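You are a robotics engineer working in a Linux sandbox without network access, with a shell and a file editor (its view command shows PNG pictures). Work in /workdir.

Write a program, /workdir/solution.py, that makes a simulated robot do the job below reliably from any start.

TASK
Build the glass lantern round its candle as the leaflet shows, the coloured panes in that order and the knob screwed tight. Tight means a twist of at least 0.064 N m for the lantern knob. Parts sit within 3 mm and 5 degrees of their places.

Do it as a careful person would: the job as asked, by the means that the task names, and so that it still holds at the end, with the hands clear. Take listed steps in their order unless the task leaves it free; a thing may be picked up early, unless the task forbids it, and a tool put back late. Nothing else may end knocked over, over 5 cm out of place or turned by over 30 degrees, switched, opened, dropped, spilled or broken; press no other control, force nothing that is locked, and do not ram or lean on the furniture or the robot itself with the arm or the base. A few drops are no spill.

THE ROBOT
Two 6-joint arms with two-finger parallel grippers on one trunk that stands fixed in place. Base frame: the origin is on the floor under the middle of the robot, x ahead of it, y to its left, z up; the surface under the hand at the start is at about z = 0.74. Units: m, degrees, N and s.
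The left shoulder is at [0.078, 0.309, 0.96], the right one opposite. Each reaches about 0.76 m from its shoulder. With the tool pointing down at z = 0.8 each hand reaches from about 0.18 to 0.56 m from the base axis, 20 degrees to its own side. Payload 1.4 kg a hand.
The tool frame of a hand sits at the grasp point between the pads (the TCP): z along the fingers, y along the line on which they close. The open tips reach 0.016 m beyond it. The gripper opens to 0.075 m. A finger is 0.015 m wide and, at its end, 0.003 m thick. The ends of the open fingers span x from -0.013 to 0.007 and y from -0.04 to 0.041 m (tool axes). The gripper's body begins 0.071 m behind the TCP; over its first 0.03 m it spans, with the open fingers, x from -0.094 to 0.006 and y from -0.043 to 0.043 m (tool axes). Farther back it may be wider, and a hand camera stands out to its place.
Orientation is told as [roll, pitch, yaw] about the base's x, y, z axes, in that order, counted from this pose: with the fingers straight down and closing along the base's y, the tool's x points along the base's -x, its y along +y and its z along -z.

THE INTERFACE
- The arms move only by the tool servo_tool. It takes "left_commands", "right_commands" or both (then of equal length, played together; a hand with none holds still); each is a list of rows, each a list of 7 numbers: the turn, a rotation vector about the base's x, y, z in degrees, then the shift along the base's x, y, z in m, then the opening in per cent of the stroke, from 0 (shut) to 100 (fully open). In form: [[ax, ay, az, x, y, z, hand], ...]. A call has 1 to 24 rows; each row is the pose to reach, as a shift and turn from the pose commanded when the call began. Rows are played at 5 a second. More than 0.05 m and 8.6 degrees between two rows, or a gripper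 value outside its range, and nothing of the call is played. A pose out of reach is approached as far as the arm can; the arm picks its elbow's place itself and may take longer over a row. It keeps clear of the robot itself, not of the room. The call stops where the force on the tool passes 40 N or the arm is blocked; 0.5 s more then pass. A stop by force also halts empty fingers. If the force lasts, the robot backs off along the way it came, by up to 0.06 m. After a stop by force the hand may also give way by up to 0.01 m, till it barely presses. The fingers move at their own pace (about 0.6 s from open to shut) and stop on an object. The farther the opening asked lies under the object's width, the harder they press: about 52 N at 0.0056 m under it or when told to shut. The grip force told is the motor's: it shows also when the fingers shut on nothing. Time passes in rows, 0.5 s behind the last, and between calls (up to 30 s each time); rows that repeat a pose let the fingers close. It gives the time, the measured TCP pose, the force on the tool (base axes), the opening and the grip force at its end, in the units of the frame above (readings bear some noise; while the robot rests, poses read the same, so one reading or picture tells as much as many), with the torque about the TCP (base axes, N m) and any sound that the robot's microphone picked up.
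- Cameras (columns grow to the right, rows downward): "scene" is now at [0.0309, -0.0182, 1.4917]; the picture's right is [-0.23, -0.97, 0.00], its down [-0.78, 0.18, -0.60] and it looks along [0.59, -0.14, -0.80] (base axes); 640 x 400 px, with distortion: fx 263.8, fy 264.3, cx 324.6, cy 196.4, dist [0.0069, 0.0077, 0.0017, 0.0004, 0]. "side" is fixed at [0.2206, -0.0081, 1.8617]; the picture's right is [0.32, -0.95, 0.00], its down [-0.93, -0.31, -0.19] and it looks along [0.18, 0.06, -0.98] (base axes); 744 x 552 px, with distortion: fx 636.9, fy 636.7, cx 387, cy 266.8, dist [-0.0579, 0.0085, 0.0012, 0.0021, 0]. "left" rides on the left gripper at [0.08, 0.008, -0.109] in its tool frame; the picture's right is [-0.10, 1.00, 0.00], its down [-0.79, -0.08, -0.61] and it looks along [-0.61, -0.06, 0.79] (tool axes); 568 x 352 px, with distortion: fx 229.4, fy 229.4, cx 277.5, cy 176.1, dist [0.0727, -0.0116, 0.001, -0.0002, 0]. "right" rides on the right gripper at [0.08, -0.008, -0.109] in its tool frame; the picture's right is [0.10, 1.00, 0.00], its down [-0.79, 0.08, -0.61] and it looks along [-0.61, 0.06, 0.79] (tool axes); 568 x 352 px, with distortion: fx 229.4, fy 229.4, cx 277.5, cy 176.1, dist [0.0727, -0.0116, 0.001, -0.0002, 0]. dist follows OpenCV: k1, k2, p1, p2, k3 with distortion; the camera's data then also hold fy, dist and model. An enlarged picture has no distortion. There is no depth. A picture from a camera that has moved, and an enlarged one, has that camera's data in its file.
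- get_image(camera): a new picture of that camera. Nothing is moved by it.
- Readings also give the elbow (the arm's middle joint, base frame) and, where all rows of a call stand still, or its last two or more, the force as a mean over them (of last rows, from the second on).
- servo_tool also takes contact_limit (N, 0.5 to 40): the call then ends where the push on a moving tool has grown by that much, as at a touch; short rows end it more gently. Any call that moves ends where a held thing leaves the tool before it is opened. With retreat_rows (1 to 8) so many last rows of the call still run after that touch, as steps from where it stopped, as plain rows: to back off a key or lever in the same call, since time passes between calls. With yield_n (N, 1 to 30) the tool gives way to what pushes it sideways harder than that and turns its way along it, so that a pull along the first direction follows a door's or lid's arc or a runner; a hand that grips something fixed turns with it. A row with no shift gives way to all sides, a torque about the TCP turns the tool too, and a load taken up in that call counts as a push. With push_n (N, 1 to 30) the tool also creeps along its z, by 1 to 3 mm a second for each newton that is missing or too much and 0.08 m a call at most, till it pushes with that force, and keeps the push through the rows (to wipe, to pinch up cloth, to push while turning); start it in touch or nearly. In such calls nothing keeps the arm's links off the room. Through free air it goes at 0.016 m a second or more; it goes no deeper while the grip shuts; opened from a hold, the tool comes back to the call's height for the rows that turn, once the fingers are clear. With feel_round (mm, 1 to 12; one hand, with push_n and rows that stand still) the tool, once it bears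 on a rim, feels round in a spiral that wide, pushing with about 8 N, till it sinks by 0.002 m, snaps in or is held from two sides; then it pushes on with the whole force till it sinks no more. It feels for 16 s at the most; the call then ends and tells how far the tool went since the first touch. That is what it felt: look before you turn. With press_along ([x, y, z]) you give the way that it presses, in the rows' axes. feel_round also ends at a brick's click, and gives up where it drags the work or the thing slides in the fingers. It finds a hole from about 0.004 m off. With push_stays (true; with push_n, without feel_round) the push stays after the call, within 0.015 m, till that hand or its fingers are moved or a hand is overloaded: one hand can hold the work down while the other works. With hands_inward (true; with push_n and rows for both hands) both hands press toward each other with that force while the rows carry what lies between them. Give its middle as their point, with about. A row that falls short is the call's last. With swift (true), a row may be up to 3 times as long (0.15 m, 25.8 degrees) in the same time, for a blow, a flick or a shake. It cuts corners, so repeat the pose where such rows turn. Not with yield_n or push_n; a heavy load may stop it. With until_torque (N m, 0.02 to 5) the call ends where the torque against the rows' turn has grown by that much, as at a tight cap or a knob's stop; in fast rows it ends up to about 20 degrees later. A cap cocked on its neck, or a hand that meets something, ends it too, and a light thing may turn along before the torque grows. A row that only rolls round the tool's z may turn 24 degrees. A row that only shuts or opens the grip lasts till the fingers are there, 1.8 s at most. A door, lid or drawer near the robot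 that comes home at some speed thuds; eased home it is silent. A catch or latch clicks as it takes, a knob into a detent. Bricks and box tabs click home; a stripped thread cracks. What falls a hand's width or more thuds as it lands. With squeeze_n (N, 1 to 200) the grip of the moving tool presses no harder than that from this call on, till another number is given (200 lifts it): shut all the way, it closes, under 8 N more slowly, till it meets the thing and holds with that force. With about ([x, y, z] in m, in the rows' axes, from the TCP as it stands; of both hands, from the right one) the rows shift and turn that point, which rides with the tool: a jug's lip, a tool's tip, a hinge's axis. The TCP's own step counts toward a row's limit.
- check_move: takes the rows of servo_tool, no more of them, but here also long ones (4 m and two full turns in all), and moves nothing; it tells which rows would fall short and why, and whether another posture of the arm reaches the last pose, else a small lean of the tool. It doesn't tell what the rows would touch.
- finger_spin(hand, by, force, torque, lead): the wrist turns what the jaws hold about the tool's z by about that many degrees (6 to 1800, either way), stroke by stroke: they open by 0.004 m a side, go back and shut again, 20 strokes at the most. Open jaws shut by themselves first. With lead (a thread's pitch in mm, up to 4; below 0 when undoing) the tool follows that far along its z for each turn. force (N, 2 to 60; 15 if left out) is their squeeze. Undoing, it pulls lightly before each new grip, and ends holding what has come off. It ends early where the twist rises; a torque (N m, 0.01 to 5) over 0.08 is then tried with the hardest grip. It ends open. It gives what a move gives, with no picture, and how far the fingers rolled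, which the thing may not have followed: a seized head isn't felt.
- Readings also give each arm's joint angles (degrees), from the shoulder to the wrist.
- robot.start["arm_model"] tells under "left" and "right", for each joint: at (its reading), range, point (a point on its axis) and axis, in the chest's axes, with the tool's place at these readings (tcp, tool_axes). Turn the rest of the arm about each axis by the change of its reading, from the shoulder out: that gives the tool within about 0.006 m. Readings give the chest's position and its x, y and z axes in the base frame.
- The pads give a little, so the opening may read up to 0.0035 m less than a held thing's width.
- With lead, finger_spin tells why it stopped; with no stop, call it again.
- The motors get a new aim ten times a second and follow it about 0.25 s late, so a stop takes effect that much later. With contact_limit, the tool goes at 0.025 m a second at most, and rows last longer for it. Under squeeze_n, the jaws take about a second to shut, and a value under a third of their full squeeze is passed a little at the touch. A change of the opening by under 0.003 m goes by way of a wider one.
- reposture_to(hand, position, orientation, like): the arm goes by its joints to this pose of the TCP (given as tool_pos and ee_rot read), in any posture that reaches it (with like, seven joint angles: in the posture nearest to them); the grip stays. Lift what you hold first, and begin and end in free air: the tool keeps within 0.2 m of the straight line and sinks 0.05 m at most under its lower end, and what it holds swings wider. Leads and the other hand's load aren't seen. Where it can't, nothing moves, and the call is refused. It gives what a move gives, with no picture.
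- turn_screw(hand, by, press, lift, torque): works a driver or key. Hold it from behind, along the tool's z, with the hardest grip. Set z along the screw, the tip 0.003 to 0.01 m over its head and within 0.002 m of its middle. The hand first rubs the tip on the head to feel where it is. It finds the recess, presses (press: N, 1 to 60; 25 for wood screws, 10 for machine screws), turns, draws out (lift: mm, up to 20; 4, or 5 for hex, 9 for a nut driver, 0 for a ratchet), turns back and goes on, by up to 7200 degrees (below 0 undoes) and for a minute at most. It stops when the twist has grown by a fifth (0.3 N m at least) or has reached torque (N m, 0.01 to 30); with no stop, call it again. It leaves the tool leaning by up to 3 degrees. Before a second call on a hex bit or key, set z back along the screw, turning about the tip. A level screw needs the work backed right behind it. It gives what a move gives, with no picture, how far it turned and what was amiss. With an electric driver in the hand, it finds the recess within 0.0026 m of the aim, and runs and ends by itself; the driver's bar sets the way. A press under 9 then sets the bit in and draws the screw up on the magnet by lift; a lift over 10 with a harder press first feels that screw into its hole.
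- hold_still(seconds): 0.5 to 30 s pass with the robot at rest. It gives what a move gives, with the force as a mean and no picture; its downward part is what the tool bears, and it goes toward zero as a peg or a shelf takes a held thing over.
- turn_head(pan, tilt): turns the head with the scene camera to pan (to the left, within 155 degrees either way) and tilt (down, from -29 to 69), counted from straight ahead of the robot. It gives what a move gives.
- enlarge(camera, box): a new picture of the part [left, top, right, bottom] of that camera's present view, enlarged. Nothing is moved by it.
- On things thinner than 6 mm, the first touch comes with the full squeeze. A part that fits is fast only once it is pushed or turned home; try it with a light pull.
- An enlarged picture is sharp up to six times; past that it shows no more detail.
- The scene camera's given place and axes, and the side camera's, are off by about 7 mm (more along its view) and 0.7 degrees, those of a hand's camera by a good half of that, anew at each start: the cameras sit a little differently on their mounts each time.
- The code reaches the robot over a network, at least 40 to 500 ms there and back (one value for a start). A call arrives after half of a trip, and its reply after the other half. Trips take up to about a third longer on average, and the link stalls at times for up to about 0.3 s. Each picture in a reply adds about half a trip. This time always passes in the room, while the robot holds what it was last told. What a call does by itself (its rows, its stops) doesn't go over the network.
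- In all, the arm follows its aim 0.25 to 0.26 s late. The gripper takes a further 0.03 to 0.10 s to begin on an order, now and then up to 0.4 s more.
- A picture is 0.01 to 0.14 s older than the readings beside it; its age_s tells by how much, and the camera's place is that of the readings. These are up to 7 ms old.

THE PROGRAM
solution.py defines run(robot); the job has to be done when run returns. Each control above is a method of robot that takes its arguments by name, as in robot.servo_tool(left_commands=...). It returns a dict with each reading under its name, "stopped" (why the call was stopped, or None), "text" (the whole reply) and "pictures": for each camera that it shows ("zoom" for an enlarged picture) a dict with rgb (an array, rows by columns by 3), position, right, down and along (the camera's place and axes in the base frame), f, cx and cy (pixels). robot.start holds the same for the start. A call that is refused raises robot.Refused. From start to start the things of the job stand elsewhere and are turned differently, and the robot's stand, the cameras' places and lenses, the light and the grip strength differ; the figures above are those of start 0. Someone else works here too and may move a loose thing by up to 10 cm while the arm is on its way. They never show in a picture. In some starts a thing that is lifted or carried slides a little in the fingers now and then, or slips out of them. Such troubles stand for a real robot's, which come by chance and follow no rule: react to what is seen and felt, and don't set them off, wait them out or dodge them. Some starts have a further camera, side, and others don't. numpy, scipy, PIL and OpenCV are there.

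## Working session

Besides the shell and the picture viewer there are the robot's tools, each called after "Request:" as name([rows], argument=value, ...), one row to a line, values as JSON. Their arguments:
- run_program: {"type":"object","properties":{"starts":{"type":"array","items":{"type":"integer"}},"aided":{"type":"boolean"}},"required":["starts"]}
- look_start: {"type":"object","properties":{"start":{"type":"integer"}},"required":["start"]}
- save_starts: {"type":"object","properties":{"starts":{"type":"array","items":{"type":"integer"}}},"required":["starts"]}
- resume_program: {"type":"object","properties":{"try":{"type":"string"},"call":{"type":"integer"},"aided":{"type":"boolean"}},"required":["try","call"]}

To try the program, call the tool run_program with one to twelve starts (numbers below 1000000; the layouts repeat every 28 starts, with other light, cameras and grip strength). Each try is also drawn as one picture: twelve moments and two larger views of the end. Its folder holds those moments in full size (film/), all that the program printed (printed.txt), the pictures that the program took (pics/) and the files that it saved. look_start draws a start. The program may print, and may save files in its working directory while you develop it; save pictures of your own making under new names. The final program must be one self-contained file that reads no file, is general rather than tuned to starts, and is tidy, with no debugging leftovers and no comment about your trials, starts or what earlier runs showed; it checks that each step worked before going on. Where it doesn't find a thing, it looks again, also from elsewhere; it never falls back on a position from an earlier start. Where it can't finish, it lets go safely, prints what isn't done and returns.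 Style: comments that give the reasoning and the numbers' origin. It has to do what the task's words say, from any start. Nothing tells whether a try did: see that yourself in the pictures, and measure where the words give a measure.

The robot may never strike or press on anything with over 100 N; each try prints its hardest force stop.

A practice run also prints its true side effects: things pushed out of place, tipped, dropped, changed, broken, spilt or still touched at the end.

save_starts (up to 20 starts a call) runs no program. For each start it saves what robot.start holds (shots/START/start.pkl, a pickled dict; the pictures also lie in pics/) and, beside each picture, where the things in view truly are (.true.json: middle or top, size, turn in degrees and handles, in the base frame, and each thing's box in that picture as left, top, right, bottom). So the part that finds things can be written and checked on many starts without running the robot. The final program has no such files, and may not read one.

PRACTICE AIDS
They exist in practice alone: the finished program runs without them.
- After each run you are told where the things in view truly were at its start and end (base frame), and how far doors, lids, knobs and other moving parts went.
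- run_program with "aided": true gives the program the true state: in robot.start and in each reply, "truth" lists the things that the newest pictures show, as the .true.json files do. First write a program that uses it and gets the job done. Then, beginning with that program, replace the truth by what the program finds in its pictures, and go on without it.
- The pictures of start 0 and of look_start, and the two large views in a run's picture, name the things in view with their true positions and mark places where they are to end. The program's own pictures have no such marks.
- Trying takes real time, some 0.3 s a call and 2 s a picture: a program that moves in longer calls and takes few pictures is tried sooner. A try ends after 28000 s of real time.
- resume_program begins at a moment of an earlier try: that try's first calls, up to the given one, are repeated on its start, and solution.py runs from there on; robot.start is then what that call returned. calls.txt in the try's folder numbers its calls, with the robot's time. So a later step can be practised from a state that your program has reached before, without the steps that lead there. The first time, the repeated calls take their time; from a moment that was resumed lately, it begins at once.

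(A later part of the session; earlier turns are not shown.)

```bash
cd /workdir; cat src/90_job.py | head -420
```

```text
# ---------------------------------------------------------------- the job

TIGHT = 0.064    # N m, as the task says


class Job(Planner):

    # ------------------------------------------------------------ taking and setting down

    def close_in(self, arm, part, grip):
        """Gets the open fingers round the part. Someone may move it at any time, so the last act is a look."""
        slack = spread(3, (2.5, 2, 2.5))
        for count in range(7):
            if not self.look(arm.hand, [part])[0]:
                raise Trouble(f"the {part.name} is not where it was")
            if norm(arm.miss(part.pose @ grip, np.eye(4), slack)[0]) < 1.2 + 0.2 * count:
                return
            arm.land(part.pose @ grip, np.eye(4), slack)
        raise Trouble(f"the fingers do not get round the {part.name}")

    def take(self, part, ease, arm, grip):
        if ease <= 0:
            raise Trouble(f"neither hand can take the {part.name} to its place")
        if part.parent is None or part.parent is not part.host:
            part.home = part.parent, part.value
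        self.park(arm.other)
        arm.opening = part.opening
        self.travel(arm, arm.posture(stand_off(part.pose @ grip)))
        part.unsettle(1, 1)
        if not self.look(arm.hand, [part])[0]:
            raise Trouble(f"the {part.name} is not where it was")
        arm.glide(part.pose @ grip)
        self.close_in(arm, part, grip)
        arm.grip(0, squeeze_n=200)
        if not arm.holds(part):
            raise Trouble(f"the fingers missed the {part.name}")
        arm.load = part
        part.ride_on(arm)
        part.loosen(np.diag(spread(1, 1) ** 2))
        return arm

    def lift(self, arm, height):
        goal = shifted(arm.pose, height * UP)
        for _ in range(3):    # friction and the load take up part of the first try
            if goal[2, 3] - arm.pose[2, 3] > 12 * MM:
                arm.pursue(goal, 8 * MM)

    def lift_clear(self, arm, part):
        over_seat = norm((self.goal(part)[0] - part.pose)[:2, 3]) < 30 * MM
        self.lift(arm, part.depth + HOP - self.height(part) if over_seat else TABLE + 55 * MM - part.pose[2, 3])

    def carry(self, arm, part, T=None):
        """Takes the held part over its seat, or over T; returns that pose, turned as suits the hand best."""
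        for camera in ("scene", arm.hand):
            self.look(camera, [part])
        self.park(arm.other)
        grip = inv(part.value)
        # The fingers' clearance is judged 3 mm higher, since the grip is only that near to the plan.
        ease = self.setting_ease(arm, part, shifted(grip, 3 * MM * UP)[None], T)[:, 0]
        if ease.max() <= -0.1:
            raise Trouble(f"the {part.name} is held so that its place is out of reach")
        poses, height = (part.target @ part.turns, part.depth) if T is None else (T @ part.turns, 0)
        T = poses[self.best_turn(arm, poses @ grip, ease)]
        self.travel(arm, arm.posture(shifted(T, (height + HEADROOM - 5 * MM) * UP) @ grip))
        part.loosen(part.jolt() / 9)
        return T

    def lower(self, arm, part, T):
        """Lowers the part to T or until it stops. Each stall presses about 4 N harder."""
        stalls = 0
        while (before := (inv(T) @ part.pose)[2, 3]) > 2 * MM and stalls < 2:
            step = min(25 * MM, before + 2 * MM)
            arm.pursue(T @ placed(0, 0, before - step) @ inv(part.value))
            stalls += before - (inv(T) @ part.pose)[2, 3] < step / 3
        if before > 15 * MM:    # less may be an unseen slide in the fingers
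            raise Trouble(f"the {part.name} jams")

    def let_go(self, arm, part, host):
        arm.forget_spot()
        arm.glide(arm.pose)    # takes the strain off, or the hand would spring aside
        arm.load = None
        part.ride_on(host)
        arm.grip(part.opening)
        if host:    # it may sink the rest of the way, or stick
            sink = self.height(part) / 2
            part.value = part.value @ placed(0, 0, -sink)
            part.loosen(np.diag(spread(1, (1, 1, 1 + abs(sink) / MM)) ** 2))
        else:
            part.reset(standing([spot_of(part)])[0], spread(0.05, 0.1))
            part.unsettle(2, 3)
        arm.glide(stand_off(arm.pose))

    def put_down(self, arm, part, T):
        T = self.carry(arm, part, T)
        self.look(arm.hand, [part])
        self.lower(arm, part, T)
        self.let_go(arm, part, None)
        if not self.look(arm.hand, [part])[0]:
            raise Trouble(f"the {part.name} is not where it was put")

    # ------------------------------------------------------------ fitting a part

    def goal(self, part):
        """The part's seat as its sockets really stand, and the things that bear them."""
        T, mouths = part.target, part.marks + part.depth * UP
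        bearers = [part.host] + [other for other in self.parts if other.seated and other is not part]
        sockets = [(thing, point) for thing in bearers for point in apply(inv(T) @ thing.pose, thing.sockets)]
        guides, points = zip(*[min(sockets, key=lambda socket: norm(socket[1] - mouth)) for mouth in mouths])
        gaps = points - mouths
        yaw = np.cross(part.marks, gaps)[:, 2].sum() / ((part.marks ** 2).sum() + 1e-9)
        return T @ placed(*gaps.mean(0), yaw), list(guides)

    def height(self, part):
        return (inv(self.goal(part)[0]) @ part.pose)[2, 3]

    def entered(self, part):
        """Whether the part is in its sockets, however little."""
        T = inv(self.goal(part)[0]) @ part.pose
        return (norm(T[:2, 3]) < 10 * MM and T[2, 2] > np.cos(10 * DEG)
                and -5 * MM < T[2, 3] < part.depth - min(3 * MM, part.depth / 6))

    def misplaced(self, part):
        """How far the part is from its seat, as a share of the task's 3 mm and 5 degrees."""
        T = inv(part.likest(part.target, part.pose)) @ part.pose
        angles = turn_vector(T[:3, :3])[:3 if part.shape.symmetry else 2]
        return max(norm(apply(T, part.shape.middle) - part.shape.middle) / (3 * MM), norm(angles) / (5 * DEG))

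    def sight(self, part, cameras, strict=True):
        """Looks at the part and at what it goes into."""
        goal, guides = self.goal(part)
        things = list(dict.fromkeys([part.host.parent or part.host, *guides, part]))
        focus = np.r_[part.hull, apply(goal, part.shape.hull), part.host.hull]
        verdicts = np.array([self.look(camera, things, focus) for camera in cameras], object)
        for thing, seen in ((part.host, verdicts[:, :-1]), (part, verdicts[:, -1])):
            if strict and False in seen and True not in seen:
                raise Trouble(f"the {thing.name} is not where it should be")
        if strict and part.host is self.roof and not self.sits(self.roof):
            self.roof.seated = False
            raise Trouble("the roof has come off its pins")

    def measure(self, arm, part):
        """Looks at the held part and its sockets, with the other hand from further
        places, until the doubt is well under the slack."""
        other = arm.other
        for count in range(3):
            self.sight(part, [arm.hand, "scene", other.hand])
            goal, guides = self.goal(part)
            to_tips = [goal[:3, :3] @ adjoint(pose(p=-tip))[3:] for tip in part.marks]
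            doubts = np.array([A @ part.doubt(guide) @ A.T for A, guide in zip(to_tips, guides)])
            slack = goal[:3, :3].T / part.slack[3:, None]
            worst = np.sqrt(np.diagonal(slack @ doubts @ slack.T, 0, 1, 2).max())
            mouths = apply(goal, part.marks + part.depth * UP)
            if worst < 0.6 or count == 2 or not self.watch(other, mouths, doubts, slack):
                break

    def hover(self, arm, part, offset, slack, tries):
        """Lands the part at the offset from the mouths of its sockets until it is within slack, or touches."""
        def aim():
            return self.goal(part)[0] @ pose(p=offset + part.depth * UP), part.value, slack

        for count in range(tries):
            arm.land(*aim())
            if self.height(part) < part.depth + 0.3 * MM:
                return
            if norm(arm.miss(*aim())[0]) < 1.3 + count / tries:
                self.sight(part, [arm.hand, "scene", arm.other.hand])
                if norm(arm.miss(*aim())[0]) < 1 + count / tries:
                    return

    def enter(self, arm, part):
        """Pecks at the sockets until the part goes in. A peck that misses presses with
        only 3 N, and shows as a part that has not sunk."""
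        part.seat = inv(part.host.pose) @ self.carry(arm, part)
        part.host.unsettle(0.3, 0.5)
        self.sight(part, ["scene", arm.hand])
        # The first landing may be several millimetres out, so it stays well clear.
        self.hover(arm, part, (HEADROOM - HOP) * UP, part.slack * [4, 4, 4, 4, 4, 1.5], 4)
        for attempt in range(12):
            self.measure(arm, part)
            # Should the aim be off by a steady amount, later tries go round about it.
            aside = circle(5)[2 * attempt % 5] * part.slack[3:5] * (attempt > 1)
            self.hover(arm, part, np.r_[aside, 4 * MM], part.slack, 8)
            arm.dip(13 * MM, part.value)
            if self.height(part) < part.depth + 2 * MM:    # a slide in the fingers reads like that too
                part.loosen(part.jolt() / 36)
                self.sight(part, [arm.hand, "scene", arm.other.hand], strict=False)
                if self.entered(part):
                    return
            arm.dip(-HOP, part.value)
            for thing in (part, *self.goal(part)[1]):
                thing.loosen(thing.jolt() / 100)
        raise Trouble(f"the {part.name} does not go in")

    def screw(self, arm, knob):
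        """Turns the knob down stroke by stroke, with the hand swinging round it. The fingers are the
        torque limit: they slip at about 0.01 N m per newton of squeeze, so nothing is forced."""
        grip, facing = inv(knob.value), heading(knob.pose)
        grip[:3, 3] += apply(knob.grips[0], PAD) - apply(grip, PAD)    # undoes any slide

        def tools(yaws, press=0):
            return np.array([placed(*knob.pose[:3, 3] - press * UP, facing + yaw) @ grip for yaw in yaws])

        def reach(limit):
            yaws = np.linspace(0, limit, 16)
            postures = arm.posture(tools(yaws))
            clear = ((arm.room(postures) > min(8 * DEG, arm.room(postures[0]) / 2))
                     & (self.clearance(arm, postures, STROKE) > 3 * MM))
            return yaws[np.cumprod(clear[1:]).sum()]

        def swing(start, end, press=0):
            """Returns the twist that is felt at its end."""
            arm.follow(arm.posture(tools(np.linspace(start, end, 30), press)), 24 * MM)
            return arm.reply[arm.hand + "_ft_torque"][2]

        def shut(squeeze):
            for _ in range(3):
                slack = spread(5, 3.5)
                if norm(arm.miss(tools([first])[0], np.eye(4), slack)[0]) > 1.5:
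                    arm.land(tools([first])[0], np.eye(4), slack)
            arm.grip(0, squeeze_n=squeeze)
            if not arm.holds(knob):
                raise Trouble("the fingers missed the knob")

        self.park(arm.other)
        first, last = reach(75 * DEG), reach(-75 * DEG)
        arm.load = None
        knob.ride_on(self.roof)
        arm.forget_spot()
        arm.grip(0, squeeze_n=10)
        swing(0, last, 2 * MM)    # the thread takes before the fingers first open
        twists, squeeze = [0, 0], 10
        for _ in range(int(3600 * DEG / max(first - last, 30 * DEG))):    # it needs six turns
            arm.grip(knob.opening + 8 * MM)
            friction = abs(swing(last, first))    # the joints' own share of the reading
            arm.learn(arm.posture(tools([first])[0]), 0.5)
            self.roof.unsettle(1, 2)
            knob.loosen(np.diag(spread(0.3, (0.1, 0.1, 0.7)) ** 2))
            self.sight(knob, [arm.hand, "scene"])
            if min(twists[-2:]) > 2 * TIGHT:
                swing(first, 0)
                if self.height(knob) > 2 * MM:
                    raise Trouble("the knob jams on its thread")
                return
            down = self.height(knob) < 0.45 * MM or max(twists[-2:]) > TIGHT
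            squeeze = min(max(squeeze + 3 * (twists[-1] < 2 * TIGHT), 26), 40) if down else 10
            shut(squeeze)
            twists.append(swing(first, last, 2 * MM) - friction)
        raise Trouble("the knob does not get tight")

    def insert(self, arm, part):
        if not self.entered(part):
            self.enter(arm, part)
        part.seat = part.likest(part.seat, inv(part.host.pose) @ part.pose)
        if part is self.knob:
            self.screw(arm, part)
        else:
            self.lower(arm, part, shifted(part.target, part.short / 2 * UP))
        self.let_go(arm, part, part.host)
        part.host.unsettle(0.3, 0.5)
        self.sight(part, self.cameras)
        if not self.sits(part):
            raise Trouble(f"the {part.name} does not sit right")

    def sits(self, part):
        """Whether it is right down. Posts and panes may lean until the roof gathers them."""
        return self.entered(part) and self.height(part) < 3 * MM and self.misplaced(part) < 2

    def put_back(self, arm, part):
        """Returns the held part to where it was taken from, or else to a free spot."""
        host, T = part.home
        if host is None:
            spots = [T] * self.vacant(part, T) + [*self.free_spots(part, [spot_of(self.base)])]
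            grip = inv(part.value)[None]
            self.put_down(arm, part, next((T for T in spots if self.setting_ease(arm, part, grip, T).max() > 0), T))
            return
        meant = part.host, part.seat, part.depth
        part.host, part.seat, part.depth = host, T, host.sockets[0, 2] - T[2, 3]
        try:
            self.insert(arm, part)
        finally:
            part.host, part.seat, part.depth = meant

    # ------------------------------------------------------------ making room

    def set_aside(self, part, way, least):
        """Moves the part to a better spot on the table, if there is one with more than the least ease."""
        ease, T = self.plan_aside(part, way)
        if ease > least:
            arm = self.take(part, *self.plan(part, T))
            self.lift(arm, 35 * MM)
            self.put_down(arm, part, T)
        return ease > least

    def shift_base(self, way):
        """Draws the base along the way, lifting a little so as not to add to its friction."""
        base = self.base
        arm = self.take(base, *self.handle(way))
        smooth = (np.r_[way[2:], way[-1:]] + way[1:] + way[:-1]) / 3
        for k, T in enumerate(standing([*smooth, *[way[-1]] * 6])):
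            if k > len(smooth) and norm((T - base.pose)[:2, 3]) < 3 * MM:
                break
            arm.pursue(shifted(T, 1 * MM * UP) @ inv(base.value), 4 * MM)
            base.loosen(np.diag(spread(1, 1) ** 2))
            if self.look(arm.hand, [base])[0] is False:
                raise Trouble("the base does not follow the hand")
        self.let_go(arm, base, None)
        if not any([self.look(camera, [base])[0] for camera in (arm.hand, "scene")]):
            raise Trouble("the base is not where it was put")

    def make_room(self):
        """Moves the empty base to where the hands reach over all its sides."""
        self.share_out_corners()
        self.share_out_sides(0)
        for enough in (EASY, EASY / 2, EASY / 2):    # a move may end worse than planned
            way, met = self.plan_station(enough)
            if way is None or not all(self.set_aside(part, way, 0) for part in met):
                return
            self.shift_base(way)
            self.share_out_corners()

    def fetch_nearer(self, part):
        """Sets a loose part elsewhere if it would be hard to fit from where it stands when its turn comes."""
        with self.supposing():
            self.build_in_thought(self.parts[:self.parts.index(part)], 1)
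            ease = self.plan(part)[0]
        if part.parent is None and part not in self.posts and ease < EASY / 3:
            self.set_aside(part, [spot_of(self.base)], max(2 * ease, 0))

    # ------------------------------------------------------------ when things go wrong

    def draw_back(self, arm):
        """Takes the hand out of whatever it was doing."""
        part = arm.load
        if part is self.base:
            self.let_go(arm, part, None)
        elif part:
            self.lift_clear(arm, part)
        elif arm.pose[2, 3] < TABLE + 0.3:
            arm.forget_spot()
            arm.glide(arm.pose)
            arm.grip(arm.opening or arm.width + 18 * MM)
            for T in (stand_off(arm.pose), shifted(stand_off(arm.pose), 50 * MM * UP)):
                if arm.room(arm.posture(T)) > 0 and self.clearance(arm, arm.joints[None], arm.opening) < 30 * MM:
                    arm.glide(T)

    def locate(self, part):
        """Finds a part that has been handled: where it was last seen, fallen back, in its seat, or anywhere."""
        places = [(part.parent, part.value)] if part.known else []
        for k, (parent, T) in enumerate(places + [part.home, (part.host, part.seat)]):
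            part.parent, part.known = parent, True
            part.reset(T, spread(0.5, 0.5))
            part.loosen(part.jolt())
            if self.look("scene", [part])[0]:
                if k < len(places) or parent is None or norm((inv(T) @ part.value)[:2, 3]) < 4 * MM:
                    return
        self.search(part, part.rests())

    def recover(self):
        """Gets the hands clear and finds out anew how things stand."""
        for arm in self.arms.values():
            if arm.load and not arm.holds(arm.load):
                arm.load.ride_on(None)
                arm.load.known, arm.load = arm.load is self.base, None
            self.draw_back(arm)
        for thing in self.review():    # before the arms sweep past it, if it shows
            if thing not in self.posts + self.panes:
                self.find(thing, "scene")
        self.park_both()
        lost = self.review()
        handled = [part for part in self.parts if part.home and not part.seated and not part.held]
        for thing in lost:
            if thing not in handled:
                self.search(thing)
        for part in handled:
            self.locate(part)
            part.seated = part is not self.knob and self.sits(part)

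    def free_hands(self, but=None):
        for arm in self.arms.values():
            if arm.load not in (None, but):
                self.put_back(arm, arm.load)

    # ------------------------------------------------------------ the steps

    def fit_part(self, part):
        if self.review():
            raise Trouble("something has been moved")
        if not part.held:
            if part is self.cup and part.parent is None:
                self.make_room()
            if part is self.posts[0]:    # the posts may bar the way to it
                self.fetch_nearer(self.knob)
            if part is self.panes[0] and part.parent is not self.base:
                self.share_out_sides(self.best_ring()[1])
            self.fetch_nearer(part)
            arm = self.take(part, *self.plan(part))
            if part is not self.knob or not self.entered(part):    # on its thread it would lift the roof
                self.lift_clear(arm, part)
        self.insert(part.parent, part)
        part.seated = True

    @property
    def undone(self):
        return [part for part in self.parts if not part.seated]

    def persist(self):
        """Fits part after part, and tries again where that fails. After two tries with one grip, it takes
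        another. The cup is always put back, since the base can only be moved while it is empty."""
        setbacks, shaken = Counter(), False
        while self.undone:
            part = self.undone[0]
            try:
                if shaken:
                    self.recover()
                    self.free_hands(but=part if setbacks[part] % 2 and part is not self.cup else None)
                else:
                    self.fit_part(part)
                shaken = False
```

```bash
cd /workdir; sed -n 420,460p src/90_job.py; cat src/00_head.py src/10_geometry.py src/20_shapes.py
```

```text
                shaken = False
            except self.mishaps as trouble:
                print(f"At the {part.name}: {trouble}.")
                setbacks[part], shaken = setbacks[part] + 1, True
                part.merits *= self.random.uniform(0.95, 1.05, len(part.merits))
                if setbacks[part] == 10:
                    raise Trouble(f"the {part.name} could not be fitted") from trouble

    def build(self):
        self.mishaps = Trouble, self.robot.Refused
        try:
            try:
                self.survey()
            except self.mishaps:
                self.survey()
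            self.persist()
        except self.mishaps as trouble:
            print(f"Giving up: {trouble}.")
            with suppress(*self.mishaps):
                if any(arm.load for arm in self.arms.values()):
                    self.recover()
                    self.free_hands()
        for arm in self.arms.values():
            with suppress(*self.mishaps):
                self.draw_back(arm)
        with suppress(*self.mishaps):
            self.park_both()
        names = ", ".join(part.name for part in self.undone)
        print(f"Not fitted: {names}." if names else "The lantern is built and its knob is tight.")


def run(robot):
    Job(robot).build()
"""Builds the glass lantern."""
from collections import Counter, namedtuple
from contextlib import contextmanager, suppress
from functools import lru_cache
from itertools import permutations, product

import cv2
import numpy as np
from scipy.sparse.csgraph import dijkstra
from scipy.spatial import KDTree
from scipy.spatial.transform import Rotation


# ---------------------------------------------------------------- geometry

MM = 1e-3
DEG = np.pi / 180
UP = np.array([0.0, 0.0, 1.0])
TABLE = 0.74    # defines height; what the real one differs by counts as the arms' error
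norm = np.linalg.norm
inv = np.linalg.inv


def turn(vector):
    return cv2.Rodrigues(np.asarray(vector, float))[0]


def turn_vector(matrix):
    return Rotation.from_matrix(matrix).as_rotvec()


def pose(R=np.eye(3), p=(0, 0, 0)):
    T = np.eye(4)
    T[:3, :3], T[:3, 3] = R, p
    return T


def placed(x, y, z, yaw=0.0):
    return pose(turn(UP * yaw), (x, y, z))


def shifted(T, by):
    return pose(p=by) @ T


def heading(T):
    return np.arctan2(T[1, 0], T[0, 0])


def apply(T, points):
    return np.asarray(points, float) @ T[:3, :3].T + T[:3, 3]


def carried(frames, points):
    """apply() for many frames at once; columns past the third are kept as they are."""
    out = np.empty(frames.shape[:-2] + points.shape)
    out[..., :3] = points[:, :3] @ np.swapaxes(frames[..., :3, :3], -1, -2) + frames[..., None, :3, 3]
    out[..., 3:] = points[:, 3:]
    return out


def from_twist(d):
    return pose(turn(d[:3]), d[3:])


def to_twist(T):
    return np.r_[turn_vector(T[:3, :3]), T[:3, 3]]


def spread(degrees, mm):
    """Standard deviations of a pose: three turns, then three shifts."""
    return np.r_[np.ones(3) * degrees * DEG, np.ones(3) * mm * MM]


# ---------------------------------------------------------------- arm kinematics
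# Lengths and ranges are those of robot.start["arm_model"], restated for the
# posture with the upper arm upright, the forearm level and the tool down.

SIDE = {"left": 1, "right": -1}
JOINT_AXES = (2, 1, 1, 1, 0, 2)
JOINT_OFFSETS = np.array([[0, 0, 0], [0.02, 0, 0], [0, 0, 0.264], [0.245, 0, 0.06],
                          [0, 0, -0.074], [0, 0, 0]])
TOOL_DOWN = np.diag([-1.0, 1.0, -1.0])
WRIST_TO_TCP = pose(TOOL_DOWN, (-0.044, 0, -0.1663))
ELBOW_STRAIGHT = -np.arctan2(JOINT_OFFSETS[3, 0], JOINT_OFFSETS[3, 2])
# Less than the full range: the hand keeps off its own pedestal, and the elbow stays bent.
JOINT_MIN = np.array([-148, -38, -72, -178, -88, -118]) * DEG
JOINT_MAX = np.array([148, 118, 85, -2, 88, 118]) * DEG


def shoulder(hand):
    return np.array([0.06, 0.3 * SIDE[hand], 0.96])


def link_frames(hand, q):
    """Frames of the six links and of the tool, for one posture or many."""
    q = np.asarray(q)
    T, frames = pose(p=shoulder(hand)), []
    for j, axis in enumerate(JOINT_AXES):
        a, b = (axis + 1) % 3, (axis + 2) % 3
        step = np.empty(q.shape[:-1] + (4, 4))
        step[...] = pose(p=JOINT_OFFSETS[j])
        step[..., a, a] = step[..., b, b] = np.cos(q[..., j])
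        step[..., b, a] = np.sin(q[..., j])
        step[..., a, b] = -step[..., b, a]
        T = T @ step
        frames.append(T)
    return frames + [T @ WRIST_TO_TCP]


def forward(hand, q):
    return link_frames(hand, q)[-1]


def inverse(hand, T):
    """Elbow-up joint angles for one tool pose or many; NaN where it is too far."""
    W = T @ inv(WRIST_TO_TCP)
    x, y, z = np.moveaxis(W[..., :3, 3] - shoulder(hand), -1, 0)
    q1 = np.arctan2(y, x)
    c, s = np.cos(q1)[..., None], np.sin(q1)[..., None]
    outward = c * W[..., 0, :3] + s * W[..., 1, :3]
    across = c * W[..., 1, :3] - s * W[..., 0, :3]
    pitch = np.arctan2(outward[..., 2], W[..., 2, 2])
    q5 = -np.arcsin(np.clip(across[..., 2], -1, 1))
    q6 = np.arctan2(across[..., 0], across[..., 1])
    lead, upper, fore, drop = norm(JOINT_OFFSETS[1:5], axis=1)
    out, up = np.hypot(x, y) - lead + drop * np.sin(pitch), z + drop * np.cos(pitch)
    cosine = (out ** 2 + up ** 2 - upper ** 2 - fore ** 2) / (2 * upper * fore)
    bend = np.arccos(np.where(np.abs(cosine) < 1, cosine, np.nan))
    q2 = np.arctan2(out, up) - np.arctan2(fore * np.sin(bend), upper + fore * np.cos(bend))
    q3 = bend + ELBOW_STRAIGHT
    return np.stack([q1, q2, q3, pitch - q2 - q3, q5, q6], -1)


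def joint_room(q):
    """How far the nearest joint is from its end. A nearly straight elbow turns much for
    little reach, so for it each 5 mm of reach to spare, after the first, count as 3 degrees."""
    bend = np.maximum(q[..., 2] - ELBOW_STRAIGHT, 0)
    spare = norm(JOINT_OFFSETS[2:4], axis=1).sum() * (1 - np.cos(bend / 2))
    room = np.minimum(np.minimum(q - JOINT_MIN, JOINT_MAX - q).min(-1), (spare / (5 * MM) - 1) * 3 * DEG)
    return np.nan_to_num(room, nan=-1.0)


def jacobian(hand, q, point):
    """Turn and shift of a point that rides with the tool, per radian of each joint."""
    frames = link_frames(hand, q)
    axes = np.array([F[:3, k] for F, k in zip(frames, JOINT_AXES)])
    levers = apply(frames[-1], point) - np.array([F[:3, 3] for F in frames[:6]])
    return np.r_[axes.T, np.cross(axes, levers).T]


def levers(hand, q, point):
    """The torque on each joint per newton of weight at a point that rides with the tool."""
    frames = link_frames(hand, q)
    centre = (frames[-1] @ np.r_[point, 1])[..., :3]
    return np.stack([-np.cross(F[..., :3, k], centre - F[..., :3, 3])[..., 2]
                     for F, k in zip(frames, JOINT_AXES)], -1)


def read_pose(reply, hand):
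    R = Rotation.from_euler("xyz", reply[hand + "_ee_rot"], degrees=True).as_matrix()
    return pose(R @ TOOL_DOWN, reply[hand + "_tool_pos"])


def read_joints(reply, hand):
    """The joint readings, sharpened by the tool's: 0.1 degree is nearly 1 mm there."""
    a, s = reply[hand + "_joint angles"], SIDE[hand]
    q = np.array([-s * a[0], a[1], a[3] - 90, a[4] - 90, s * (a[5] - 90), s * a[6]]) * DEG
    T, told = forward(hand, q), read_pose(reply, hand)
    gap = np.r_[turn_vector(told[:3, :3] @ T[:3, :3].T), told[:3, 3] - T[:3, 3]]
    weight = 0.04 * DEG / spread(0.04, 0.06)
    J = jacobian(hand, q, (0, 0, 0)) * weight[:, None]
    return q + np.linalg.solve(J.T @ J + np.eye(6), J.T @ (gap * weight))


def camera_pose(picture):
    U, _, V = np.linalg.svd(np.c_[picture["right"], picture["down"], picture["along"]])
    return pose(U @ V, picture["position"])


# ---------------------------------------------------------------- shapes

def rectangle(length, width=None, x=0, y=0):
    half = np.array([length, width or length]) / 2
    return np.array([[1, -1], [1, 1], [-1, 1], [-1, -1]]) * half + [x, y]


def circle(count):
    angles = (np.arange(count) + 0.5) * 2 * np.pi / count
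    return np.c_[np.cos(angles), np.sin(angles)]


def at_height(outline, z):
    return np.c_[outline, np.full(len(outline), z)] * MM


class Shape:
    """The edges that the cameras look for, and the convex solids that hide
    other things and are kept clear of. Sizes go in as mm; z = 0 is the foot."""

    def __init__(self, symmetry=1, colour="warm", bevel=0.1):
        self.symmetry = symmetry    # turns about z that look alike; 0 if round
        self.bevel = bevel * MM     # how far an edge may seem off because it isn't sharp
        self.yaws = np.arange(0, 360 / symmetry, 4) * DEG if symmetry else [0]
        self.colour, self.glass = colour, colour in PANES_FROM_ABOVE
        self.edges, self.cones, self.solids = [], [], []
        self.hull = np.zeros((0, 3))

    def line(self, a, b):
        self.edges.append(np.array([[a, b]], float) * MM)

    def loop(self, outline, z):
        for a, b in zip(outline, np.roll(outline, -1, 0)):
            self.line([*a, z], [*b, z])

    def ring(self, radius, z, x=0, y=0):
        """A circle as short tangents, so that every sample lies on it."""
        rays = circle(48 if radius > 10 else 16)
        points, along = rays * radius + [x, y], rays[:, ::-1] * [-0.05, 0.05]
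        tangents = np.stack([at_height(points - along, z), at_height(points + along, z)], 1)
        self.edges += np.split(tangents, 4)

    def solid(self, lower, z0, z1, upper=None):
        a, b = at_height(lower, z0), at_height(lower if upper is None else upper, z1)
        normals = np.cross(np.roll(a + b, -1, 0) - a - b, b - a)
        normals = np.r_[normals, normals * [1, 1, 0], [UP, -UP]]    # upright planes box a taper in
        normals = np.unique((normals / norm(normals, axis=1)[:, None]).round(9), axis=0)
        self.solids.append((normals, (np.r_[a, b] @ normals.T).max(0)))
        rims = zip(np.r_[a, b, a], np.r_[np.roll(a, 1, 0), np.roll(b, 1, 0), b])
        points = [np.linspace(p, q, int(norm(q - p) / (16 * MM)) + 2) for p, q in rims]
        self.hull = np.unique(np.concatenate([self.hull] + points).round(5), axis=0)
        self.middle = (self.hull.min(0) + self.hull.max(0)) / 2
        self.radius = norm(self.hull - self.middle, axis=1).max()

    def prism(self, lower, z0, z1, upper=None, foot=True):
        upper = lower if upper is None else upper
        self.solid(lower, z0, z1, upper)
        self.loop(upper, z1)
        if foot:
            self.loop(lower, z0)
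        for a, b in zip(lower, upper):
            self.line([*a, z0], [*b, z1])

    def lathe(self, profile, rings=()):
        for (r0, z0), (r1, z1) in zip(profile, profile[1:]):
            self.cones.append(np.array([r0, z0, r1, z1]) * MM)
            rays = circle(12 if r0 > 5 else 6)
            self.solid(rays * r0, z0, z1, rays * r1)
        for i in rings:
            self.ring(*profile[i])

    def segments(self, eye):
        """All edges, with the round parts' outlines as seen from eye, and each one's number."""
        edges = list(self.edges)
        bearing, distance = np.arctan2(eye[1], eye[0]), np.hypot(eye[0], eye[1])
        for r0, z0, r1, z1 in self.cones:
            cosine = (r0 + (r1 - r0) * (eye[2] - z0) / (z1 - z0)) / distance
            if abs(cosine) < 1:
                for a in bearing + np.arccos(cosine) * np.array([1, -1]):
                    ray = np.array([np.cos(a), np.sin(a)])
                    edges.append(np.array([[[*ray * r0, z0], [*ray * r1, z1]]]))
        return np.concatenate(edges), np.repeat(np.arange(len(edges)), list(map(len, edges)))

    def hides(self, eye, points, grow):
        """Which of the points have one of the solids, grown so much, between them and eye."""
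        hidden = np.zeros(len(points), bool)
        for normals, offsets in self.solids:
            a, b = points @ normals.T - offsets - grow, normals @ eye - offsets - grow
            crossing = a / np.where(a == b, 1, a - b)
            enter = np.where(a > 0, np.where(b < 0, crossing, 2), 0).max(1)
            leave = np.where((a <= 0) & (b > 0), crossing, 1).min(1)
            hidden |= enter < leave
        return hidden

    def distance(self, points):
        """Distance to the nearest solid; too small, never too large, off its corners."""
        return np.min([(points @ n.T - d).max(-1) for n, d in self.solids], 0)


# The kit's sizes in mm, measured on enlarged pictures of its parts.
PITCH = 110             # between the sockets of the base, and the holes of the roof
BASE_TOP = 26
TENON = 15              # the length of a post's square foot
POST_TOP = 140          # from the post's foot, without the pin
PANE = (98, 3, 122)
CHIMNEY_TOP = 64
STUD_TOP = 73
PANES_FROM_ABOVE = ("red", "yellow", "green", "blue")    # the leaflet's ring, anticlockwise


def base_shape():
    shape = Shape(4, "grey")
    shape.prism(rectangle(150), 0, BASE_TOP, foot=False)    # its foot is lost in shadow
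    for x, y in rectangle(PITCH):
        shape.loop(rectangle(13, 13, x, y), BASE_TOP)
    shape.ring(24.75, BASE_TOP)
    return shape


def cup_shape():
    shape = Shape(0, bevel=0.35)
    shape.lathe([(23.5, 0), (23.5, 31.7)], rings=(0, 1))
    shape.ring(21.1, 31.8)
    return shape


def candle_shape():
    shape = Shape(0, "wax", bevel=0.25)
    shape.lathe([(19, 0), (19, 66.5), (17, 69.3)], rings=(0, 2))
    shape.solid(rectangle(2), 69, 77)
    return shape


def post_shape():
    shape = Shape(4)
    shape.prism(rectangle(12), 2, TENON)
    shape.solid(rectangle(20), TENON + 0.5, POST_TOP)
    side = np.array([10 - 10j, 10 - 2.25j, 5 - 2.25j, 5 + 2.25j, 10 + 2.25j])    # with its groove
    outline = np.array([(corner.real, corner.imag) for k in range(4) for corner in side * 1j ** k])
    shape.loop(outline, TENON + 0.5)
    shape.loop(outline, POST_TOP)
    for x, y in outline[np.abs(outline).max(1) > 9]:
        shape.line([x, y, TENON], [x, y, POST_TOP])
    shape.solid(circle(6) * 3.3, POST_TOP, POST_TOP + 10)
    return shape


def pane_shape(colour):
    shape = Shape(2, colour)
    shape.prism(rectangle(*PANE[:2]), 0, PANE[2])
    return shape


def roof_shape():
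    shape = Shape(4)
    shape.prism(rectangle(140), 0, 12)
    for x, y in rectangle(PITCH):
        shape.ring(4.1, 12, x, y)
    shape.prism(rectangle(94.2), 13.9, 40, rectangle(35.7))
    shape.lathe([(16.6, 40), (16.6, CHIMNEY_TOP)], rings=(1,))
    shape.lathe([(2.7, CHIMNEY_TOP), (2.7, STUD_TOP)])
    return shape


def knob_shape():
    shape = Shape(0)
    shape.lathe([(11, 0), (11, 7)], rings=(0,))
    shape.lathe([(14, 7), (14, 20.1), (11.1, 24.9), (5, 27.7)], rings=(0, 1, 2))
    return shape


def block_shape(length, width, height):
    shape = Shape(2)
    shape.prism(rectangle(length, width), 0, height, foot=False)
    return shape


def leaflet_shape():
    """An A3 card that leans back on a stand and faces the robot."""
    shape = Shape(1, "pale")
    shape.yaws = np.arange(-48, 49, 4) * DEG
    shape.solid(rectangle(190, 420, 28), 0, 265, rectangle(4, 420, 69))
    corners = [(-67, -210, 1), (-67, 210, 1), (67, 210, 265), (67, -210, 265)]
    for a, b in zip(corners, np.roll(corners, 1, 0)):
        shape.line(a, b)
    return shape


# ---------------------------------------------------------------- the arm's body
# Measured on pictures that one hand took of the other, in mm.

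# Sections of a finger in the tool frame: z, least x, most x, thickness.
FINGER = np.array([[-65, -90, 9, 23], [-50, -56, 8, 21], [-40, -43, 8, 17],
                   [-20, -29, 7, 10], [0, -17, 6, 5], [16, -7, 5, 3]])
STROKE = 75 * MM
PAD = np.array([-3, 0, 6]) * MM    # the middle of the finger pads
# Balls (x, y, z, radius) round the upper arm, the forearm, the wrist and, in the
# tool frame, round the gripper's body and its camera.
LINK_BALLS = {
    1: [(0, 0, z, 48) for z in (70, 135, 200, 264)],
    2: [(x, 0, 60, 42) for x in (50, 100, 150, 200, 245)],
    3: [(38, 0, -30, 42), (68, 0, -74, 42), (0, 0, -74, 42)],
    6: [(x, y, -79, 16) for x in (-78, -55, -32, -9) for y in (-31, 0, 31)]
       + [(-44, 0, -120, 36), (-75, 0, -100, 22), (85, 0, -120, 24)]
       + [(x, 0, -123, 12) for x in (5, 28, 50)]}


def trunk_shape():
    """The shelf that the arms stand on, as far as check_move guards it, and the head's mast."""
    shape = block_shape(356, 900, 160)
    shape.solid(rectangle(80, 80, -40), 160, 800)
    return shape


@lru_cache
def finger_shape(opening):
    shape = Shape()
    for side in (1, -1):
        cuts = [rectangle(x1 - x0, thick, (x0 + x1) / 2, side * (opening / MM + thick) / 2)
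                for _, x0, x1, thick in FINGER]
        for i in range(len(FINGER) - 1):
            shape.solid(cuts[i], FINGER[i, 0], FINGER[i + 1, 0], cuts[i + 1])
    shape.solid(rectangle(98, 90, -43), -92, -65)
    return shape


@lru_cache
def finger_balls(opening):
    balls = []
    for z in (14.5, 7, -1, -9, -18, -28, -40, -55):
        x0, x1, thick = (np.interp(z, FINGER[:, 0], column) for column in FINGER.T[1:])
        for x in np.linspace(x0 + thick / 2, x1 - thick / 2, 3 if z > -50 else 4):
            balls += [(x, side * (opening / MM + thick) / 2, z, thick / 2) for side in (1, -1)]
    return np.array(balls) * MM


def link_balls(frames):
    return np.concatenate([carried(frames[k], np.array(balls) * MM)
                           for k, balls in LINK_BALLS.items()], -2)
```

```bash
cd /workdir; cat src/30_belief.py src/40_vision.py
```

```text
# ---------------------------------------------------------------- what is believed
# The readings are off by degrees and the fits are to half a millimetre, so one
# Kalman filter holds every unknown: the arms' and cameras' errors and the pose
# of each thing. Every picture of a known thing sharpens all of them together.

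SLOTS = 6 * 30


def adjoint(T):
    """Takes a small turn and shift in the frame T into the frame that T is given in."""
    A = np.kron(np.eye(2), T[:3, :3])
    A[3:, :3] = np.cross(T[:3, 3], T[:3, :3].T).T
    return A


class Belief:
    def __init__(self):
        self.covariance = np.zeros((SLOTS, SLOTS))
        self.unknowns = []

    def correct(self, change):
        for unknown in self.unknowns:
            unknown.correct(change[unknown.slot])


class Unknown:
    """Six numbers of the belief."""

    def __init__(self, belief, value, sigma):
        self.belief = belief
        self.slot = slice(6 * len(belief.unknowns), 6 * len(belief.unknowns) + 6)
        belief.unknowns.append(self)
        self.reset(value, sigma)

    def reset(self, value, sigma, keep=0.0):
        """Starts afresh, but for the share keep of the old ties to the other unknowns."""
        P = self.belief.covariance
        P[self.slot] *= keep
        P[:, self.slot] *= keep
        P[self.slot, self.slot] += (1 - keep ** 2) * np.diag(np.square(sigma))
        self.value = value

    def correct(self, change):
        self.value = self.value + change


class Frame(Unknown):
    """A pose that rides on a parent; without one it stands in the room."""

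    def __init__(self, belief, parent, value, sigma):
        super().__init__(belief, value, sigma)
        self.parent = parent

    def correct(self, change):
        self.value = self.value @ from_twist(change)

    @property
    def pose(self):
        return self.parent.pose @ self.value if self.parent else self.value

    def sensitivity(self):
        """How the frame moves in the room with each number of the belief."""
        J = self.parent.sensitivity() if self.parent else np.zeros((6, SLOTS))
        J[:, self.slot] += adjoint(self.pose)
        return J

    def against(self, other):
        """The same as seen from another frame, in this one's own axes."""
        return adjoint(inv(self.pose)) @ (self.sensitivity() - (other.sensitivity() if other else 0))

    def doubt(self, other):
        """Covariance of this pose as seen from another frame."""
        J = self.against(other)
        return J @ self.belief.covariance @ J.T + np.diag(spread(0.001, 0.001) ** 2)

    def ride_on(self, parent):
        A = np.eye(SLOTS)
        A[self.slot] = self.against(parent)
        self.belief.covariance = A @ self.belief.covariance @ A.T
        self.value = inv(parent.pose) @ self.pose if parent else self.pose
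        self.parent = parent

    def loosen(self, covariance):
        self.belief.covariance[self.slot, self.slot] += covariance

    def observe(self, other, relative, information):
        """Takes in the likeliest pose in the other frame and how firmly it was measured."""
        J, C = self.against(other), self.doubt(other)
        PJ = self.belief.covariance @ J.T
        for _ in range(2):    # once more, since a correction by degrees isn't linear
            gap = to_twist(inv(self.pose) @ other.pose @ relative)
            self.belief.correct(PJ @ np.linalg.solve(C, gap))
        gain = np.linalg.solve(np.eye(6) + information @ C, information)
        self.belief.covariance -= PJ @ (gain + gain.T) @ PJ.T / 2


# ---------------------------------------------------------------- pictures

# Hue and its half range (degrees), least and most saturation, least brightness.
COLOURS = {"table": (217, 14, 0.2, 0.6, 60), "grey": (0, 181, 0, 0.2, 60),
           "pale": (0, 181, 0, 0.22, 150), "warm": (28, 38, 0.14, 1, 25),
           "wax": (35, 40, 0, 0.55, 80), "red": (355, 20, 0.45, 1, 25),
           "yellow": (42, 20, 0.4, 1, 40), "green": (130, 45, 0.4, 1, 20),
           "blue": (236, 18, 0.52, 1, 25)}
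DIRECTIONS = 12    # edges are sorted into so many directions


class View:
    """An enlarged picture (these have no distortion), made ready for matching edges."""

    def __init__(self, picture):
        self.rgb = np.ascontiguousarray(picture["rgb"])
        self.f, self.centre = picture["f"], np.array([picture["cx"], picture["cy"]])
        self.size = np.array(self.rgb.shape[1::-1])
        values = self.rgb.astype(np.float32) + 8
        # Squaring undoes the camera's gamma, which would draw edges to their dark side.
        self.light = cv2.GaussianBlur(values ** 2, (0, 0), 0.8)
        # The root does the opposite, so that edges in the shade are found too.
        soft = cv2.GaussianBlur(22 * np.sqrt(values), (0, 0), 1.1)
        gx, gy = cv2.Sobel(soft, cv2.CV_32F, 1, 0), cv2.Sobel(soft, cv2.CV_32F, 0, 1)
        channel = np.hypot(gx, gy).argmax(2)[..., None]
        gx, gy = (np.take_along_axis(g, channel, 2)[..., 0] for g in (gx, gy))
        self.grain = np.median(np.hypot(gx, gy))
        edges = cv2.Canny((4 * gx).astype(np.int16), (4 * gy).astype(np.int16),
                          32 + 6 * self.grain, 72 + 12 * self.grain, L2gradient=True) > 0
        rows, columns = np.nonzero(edges)
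        angles = np.arctan2(gy[edges], gx[edges])
        self.gaps = np.full((DIRECTIONS, *edges.shape), 99, np.float32)
        for k in range(DIRECTIONS):
            blank = np.ones(edges.shape, np.uint8)
            blank[rows, columns] = np.abs(np.sin(angles - k * np.pi / DIRECTIONS)) > 0.3
            self.gaps[k, 1:-1, 1:-1] = cv2.distanceTransform(blank, cv2.DIST_L2, 3)[1:-1, 1:-1]

    def pixels(self, points):
        return self.centre + self.f * points[..., :2] / np.maximum(points[..., 2:], 0.01)

    def inside(self, pixels, margin=4):
        return ((pixels > margin) & (pixels < self.size - 1 - margin)).all(-1)

    def index(self, pixels):
        whole = np.rint(pixels).clip(0, self.size - 1).astype(int)
        return whole[..., 1], whole[..., 0]

    def mask(self, colour):
        hue, half, least, most, bright = COLOURS[colour]
        h, s, v = cv2.split(cv2.cvtColor(cv2.GaussianBlur(self.rgb.astype(np.float32), (0, 0), 1),
                                         cv2.COLOR_RGB2HSV))
        return (np.abs((h - hue + 180) % 360 - 180) < half) & (s >= least) & (s <= most) & (v > bright)

    def across(self, points, tangents):
        """Pixels of points on edges, and the unit vectors across the edges there."""
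        pixels = self.pixels(points)
        along = self.pixels(points + 0.1 * MM * tangents) - pixels
        return pixels, along[..., ::-1] * [-1, 1] / (norm(along, axis=-1, keepdims=True) + 1e-12)

    def match(self, pixels, normals, tolerance):
        """About the share of the points that have an edge of their direction so near."""
        k = np.rint(np.arctan2(normals[..., 1], normals[..., 0]) * DIRECTIONS / np.pi).astype(int)
        return (1 / (1 + (self.gaps[(k % DIRECTIONS, *self.index(pixels))] / tolerance) ** 2)).mean(-1)

    def snap(self, pixels, normals, reach):
        """How far along each normal the best edge lies, and its contrast (0 if none)."""
        steps = np.arange(-reach - 1.5, reach + 1.6, 0.5)
        lines = pixels[:, None] + steps[:, None] * normals[:, None]
        aside = normals[:, None, ::-1] * [1.5, -1.5]
        profile = np.mean([cv2.remap(self.light, (lines + k * aside).astype(np.float32), None,
                                     cv2.INTER_CUBIC, borderMode=cv2.BORDER_REPLICATE)
                           for k in (-1, 0, 1)], 0)
        slope = norm(profile[:, 2:] - profile[:, :-2], axis=2)
        before, here, after, steps = slope[:, :-2], slope[:, 1:-1], slope[:, 2:], steps[2:-2]
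        soft = 22 * np.abs(profile) ** 0.25
        contrast = norm(soft[:, 3:-1] - soft[:, 1:-3], axis=2)
        contrast *= (here >= before) & (here > after) & (contrast > 2 + 0.3 * self.grain)
        merit = contrast / (contrast + 8) * np.exp(-0.85 * (steps / reach) ** 2)
        best = np.arange(len(merit)), merit.argmax(1)
        peak = 0.25 * (after - before)[best] / np.maximum((2 * here - before - after)[best], 1e-6)
        return steps[best[1]] + peak.clip(-0.25, 0.25), contrast[best]


def edge_samples(shape, view, T, hidden=None, margin=4):
    """Points on the edges that show with the shape at T in the camera's frame,
    some 6 pixels apart, with their tangents and the numbers of their edges."""
    eye = inv(T)[:3, 3]
    segments, numbers = shape.segments(eye)
    ends = view.pixels(apply(T, segments))
    counts = (norm(ends[:, 1] - ends[:, 0], axis=1) // 6).clip(1, 80).astype(int)
    which = np.repeat(np.arange(len(segments)), counts)
    share = np.concatenate([np.arange(1, n + 1) / (n + 1) for n in counts])
    along = segments[which, 1] - segments[which, 0]
    points = segments[which, 0] + share[:, None] * along
    # Of glass only the outline shows well: edges with none of it behind them either.
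    tested = 2 * points - eye if shape.glass else points
    shown = view.inside(view.pixels(apply(T, points)), margin)
    shown &= ~shape.hides(eye, tested, -0.1 * MM)
    if hidden and shown.any():
        shown[shown] = ~hidden(apply(T, points[shown]))
    return points[shown], (along / norm(along, axis=1)[:, None])[shown], numbers[which][shown]


def search(view, T, samples, doubt, random):
    """The twist of the pose T, within its doubt, that lays the samples best on edges.
    Random poses are bred with a shrinking tolerance."""
    points, tangents, numbers = samples
    # Short edges get more than their share: they alone fix a long thing lengthwise.
    shares = np.cumsum(np.bincount(numbers)[numbers] ** -0.5)
    some = np.searchsorted(shares, np.linspace(0, shares[-1], 160))
    points, seen = points[some], apply(T, points[some])
    pixels, normals = view.across(seen, tangents[some] @ T[:3, :3].T)
    root = np.linalg.cholesky(doubt)
    moves = (np.cross(root[:3].T[:, None], points) + root[3:].T[:, None]) @ T[:3, :3].T
    flow = (view.pixels(seen + moves / 100) - pixels).reshape(6, -1) * 100
    power, modes = np.linalg.eigh(flow @ flow.T / len(points))
    swing = np.sqrt(np.maximum(power, 1e-9))    # pixels per standard deviation of each mode
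    moves = modes.T @ moves.reshape(6, -1)
    tolerance = max(1.5, swing.max() / 7)
    count = int(np.clip(30 * np.maximum(swing / tolerance, 1).prod(), 200, 3000))
    brood = np.r_[np.zeros((1, 6)), random.normal(0, 1.3, (count, 6))]
    while True:
        moved = view.pixels(seen + (brood @ moves).reshape(len(brood), -1, 3))
        merit = view.match(moved, normals, tolerance) - 0.004 * (brood ** 2).sum(1)
        best = brood[np.argsort(-merit)[:max(count // 80, 10)]]
        if tolerance < 1.5:
            return root @ modes @ best[0]
        scatter = random.normal(size=(20 * len(best), 6)) * np.minimum(0.6 * tolerance / swing, 0.5)
        brood = np.r_[best, np.repeat(best, 20, 0) + scatter]
        tolerance *= 0.75


Fit = namedtuple("Fit", "pose information quality pixels good")


def fit(shape, view, expected, doubt, hidden, random):
    """The shape's likeliest pose in the camera's frame; None if too little of it is in view.
    The quality is the share of the samples that end on an edge."""
    samples = edge_samples(shape, view, expected, hidden, -20)
    if len(samples[0]) < 15:
        return None
    T = expected @ from_twist(search(view, expected, samples, doubt, random))
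    prior = inv(doubt)
    for reach in (5, 4, 3, 2.5, 2.5):
        points, tangents, numbers = edge_samples(shape, view, T, hidden)
        if len(points) < 15:
            return None
        seen = apply(T, points)
        pixels, normals = view.across(seen, tangents @ T[:3, :3].T)
        offsets, contrast = view.snap(pixels, normals, reach)
        scale = view.f / seen[:, 2]
        slope = np.c_[normals, -(normals * seen[:, :2]).sum(1) / seen[:, 2]] * scale[:, None] @ T[:3, :3]
        J = np.c_[np.cross(points, slope), slope]
        # Each sample has 0.3 px of noise. All of an edge share a further 0.15 px, and
        # its bevel, so a long edge counts little more than a short one.
        shared = np.hypot(0.15, shape.bevel * scale)
        trust = contrast / (contrast + 6) / (0.3 ** 2 + np.bincount(numbers)[numbers] * shared ** 2)
        misses, pull = offsets, prior @ to_twist(inv(expected) @ T)
        for _ in range(3):
            weights = trust / (1 + (misses / (0.25 * reach + shared)) ** 2) ** 2
            information = J.T @ (J * weights[:, None])
            step = np.linalg.solve(information + prior, J.T @ (weights * offsets) - pull)
            misses = offsets - J @ step
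        T = T @ from_twist(step)
    good = (contrast > 0) & (np.abs(misses) < 0.6 + 2.5 * shared)
    return Fit(T, information, good.mean(), view.pixels(apply(T, points)), good)


def sweep(shape, view, camera, rest, wanted, on_table):
    """Poses on the table, best first, at which the shape (lying as rest says)
    covers wanted pixels and its edges fall on the picture's."""
    step = max(4 * MM, shape.radius / 14)    # 4 degrees move its rim by as much
    spots = np.mgrid[0.1:1.0:step, -0.65:0.65:step].reshape(2, -1).T
    spots = np.c_[spots, np.full(len(spots), TABLE)][on_table(spots) > 0]
    into_view = inv(camera)
    centres = apply(into_view, spots + UP * apply(rest, shape.middle)[2])
    near = cv2.dilate(wanted.astype(np.uint8), np.ones((25, 25))) > 0
    spots = spots[near[view.index(view.pixels(centres))] & view.inside(view.pixels(centres))]
    if not len(spots):
        return []
    # Turns are counted from the line of sight, so that the same edges show at every spot.
    bearing = np.arctan2(*(spots - camera[:3, 3]).T[1::-1])
    frames = np.tile(np.eye(4), (len(spots), 1, 1))
    frames[:, :3, :3], frames[:, :3, 3] = Rotation.from_rotvec(np.outer(bearing, UP)).as_matrix(), spots
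    probes = shape.hull[np.linspace(0, len(shape.hull) - 1, 16).astype(int)] * 0.75 + shape.middle * 0.25
    merits, poses = [], []
    for yaw in shape.yaws if abs(rest[2, 2]) > 0.9 else np.arange(0, 360, 4) * DEG:
        T = into_view @ frames @ placed(0, 0, 0, yaw) @ rest
        filled = wanted[view.index(view.pixels(carried(T, probes)))].mean(1)
        T, filled = T[filled > 0.5], filled[filled > 0.5]
        if len(T):
            points, tangents, _ = edge_samples(shape, view, T[len(T) // 2], margin=-999)
            some = np.linspace(0, len(points) - 1, 70).astype(int)
            pixels, normals = view.across(carried(T, points[some]),
                                          tangents[some] @ np.swapaxes(T[:, :3, :3], 1, 2))
            merit = view.match(pixels, normals, 0.8 * step * view.f / T[:, 2:3, 3]) * (1 + filled)
            best = np.argsort(-merit)[:200]
            merits.append(merit[best])
            poses.append(camera @ T[best])
    found = []
    for T in np.concatenate(poses)[np.argsort(-np.concatenate(merits))[:300]] if poses else []:
        if all(norm(T[:3, 3] - other[:3, 3]) > 3 * step for other in found):
            found.append(T)
    return found[:3]
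```

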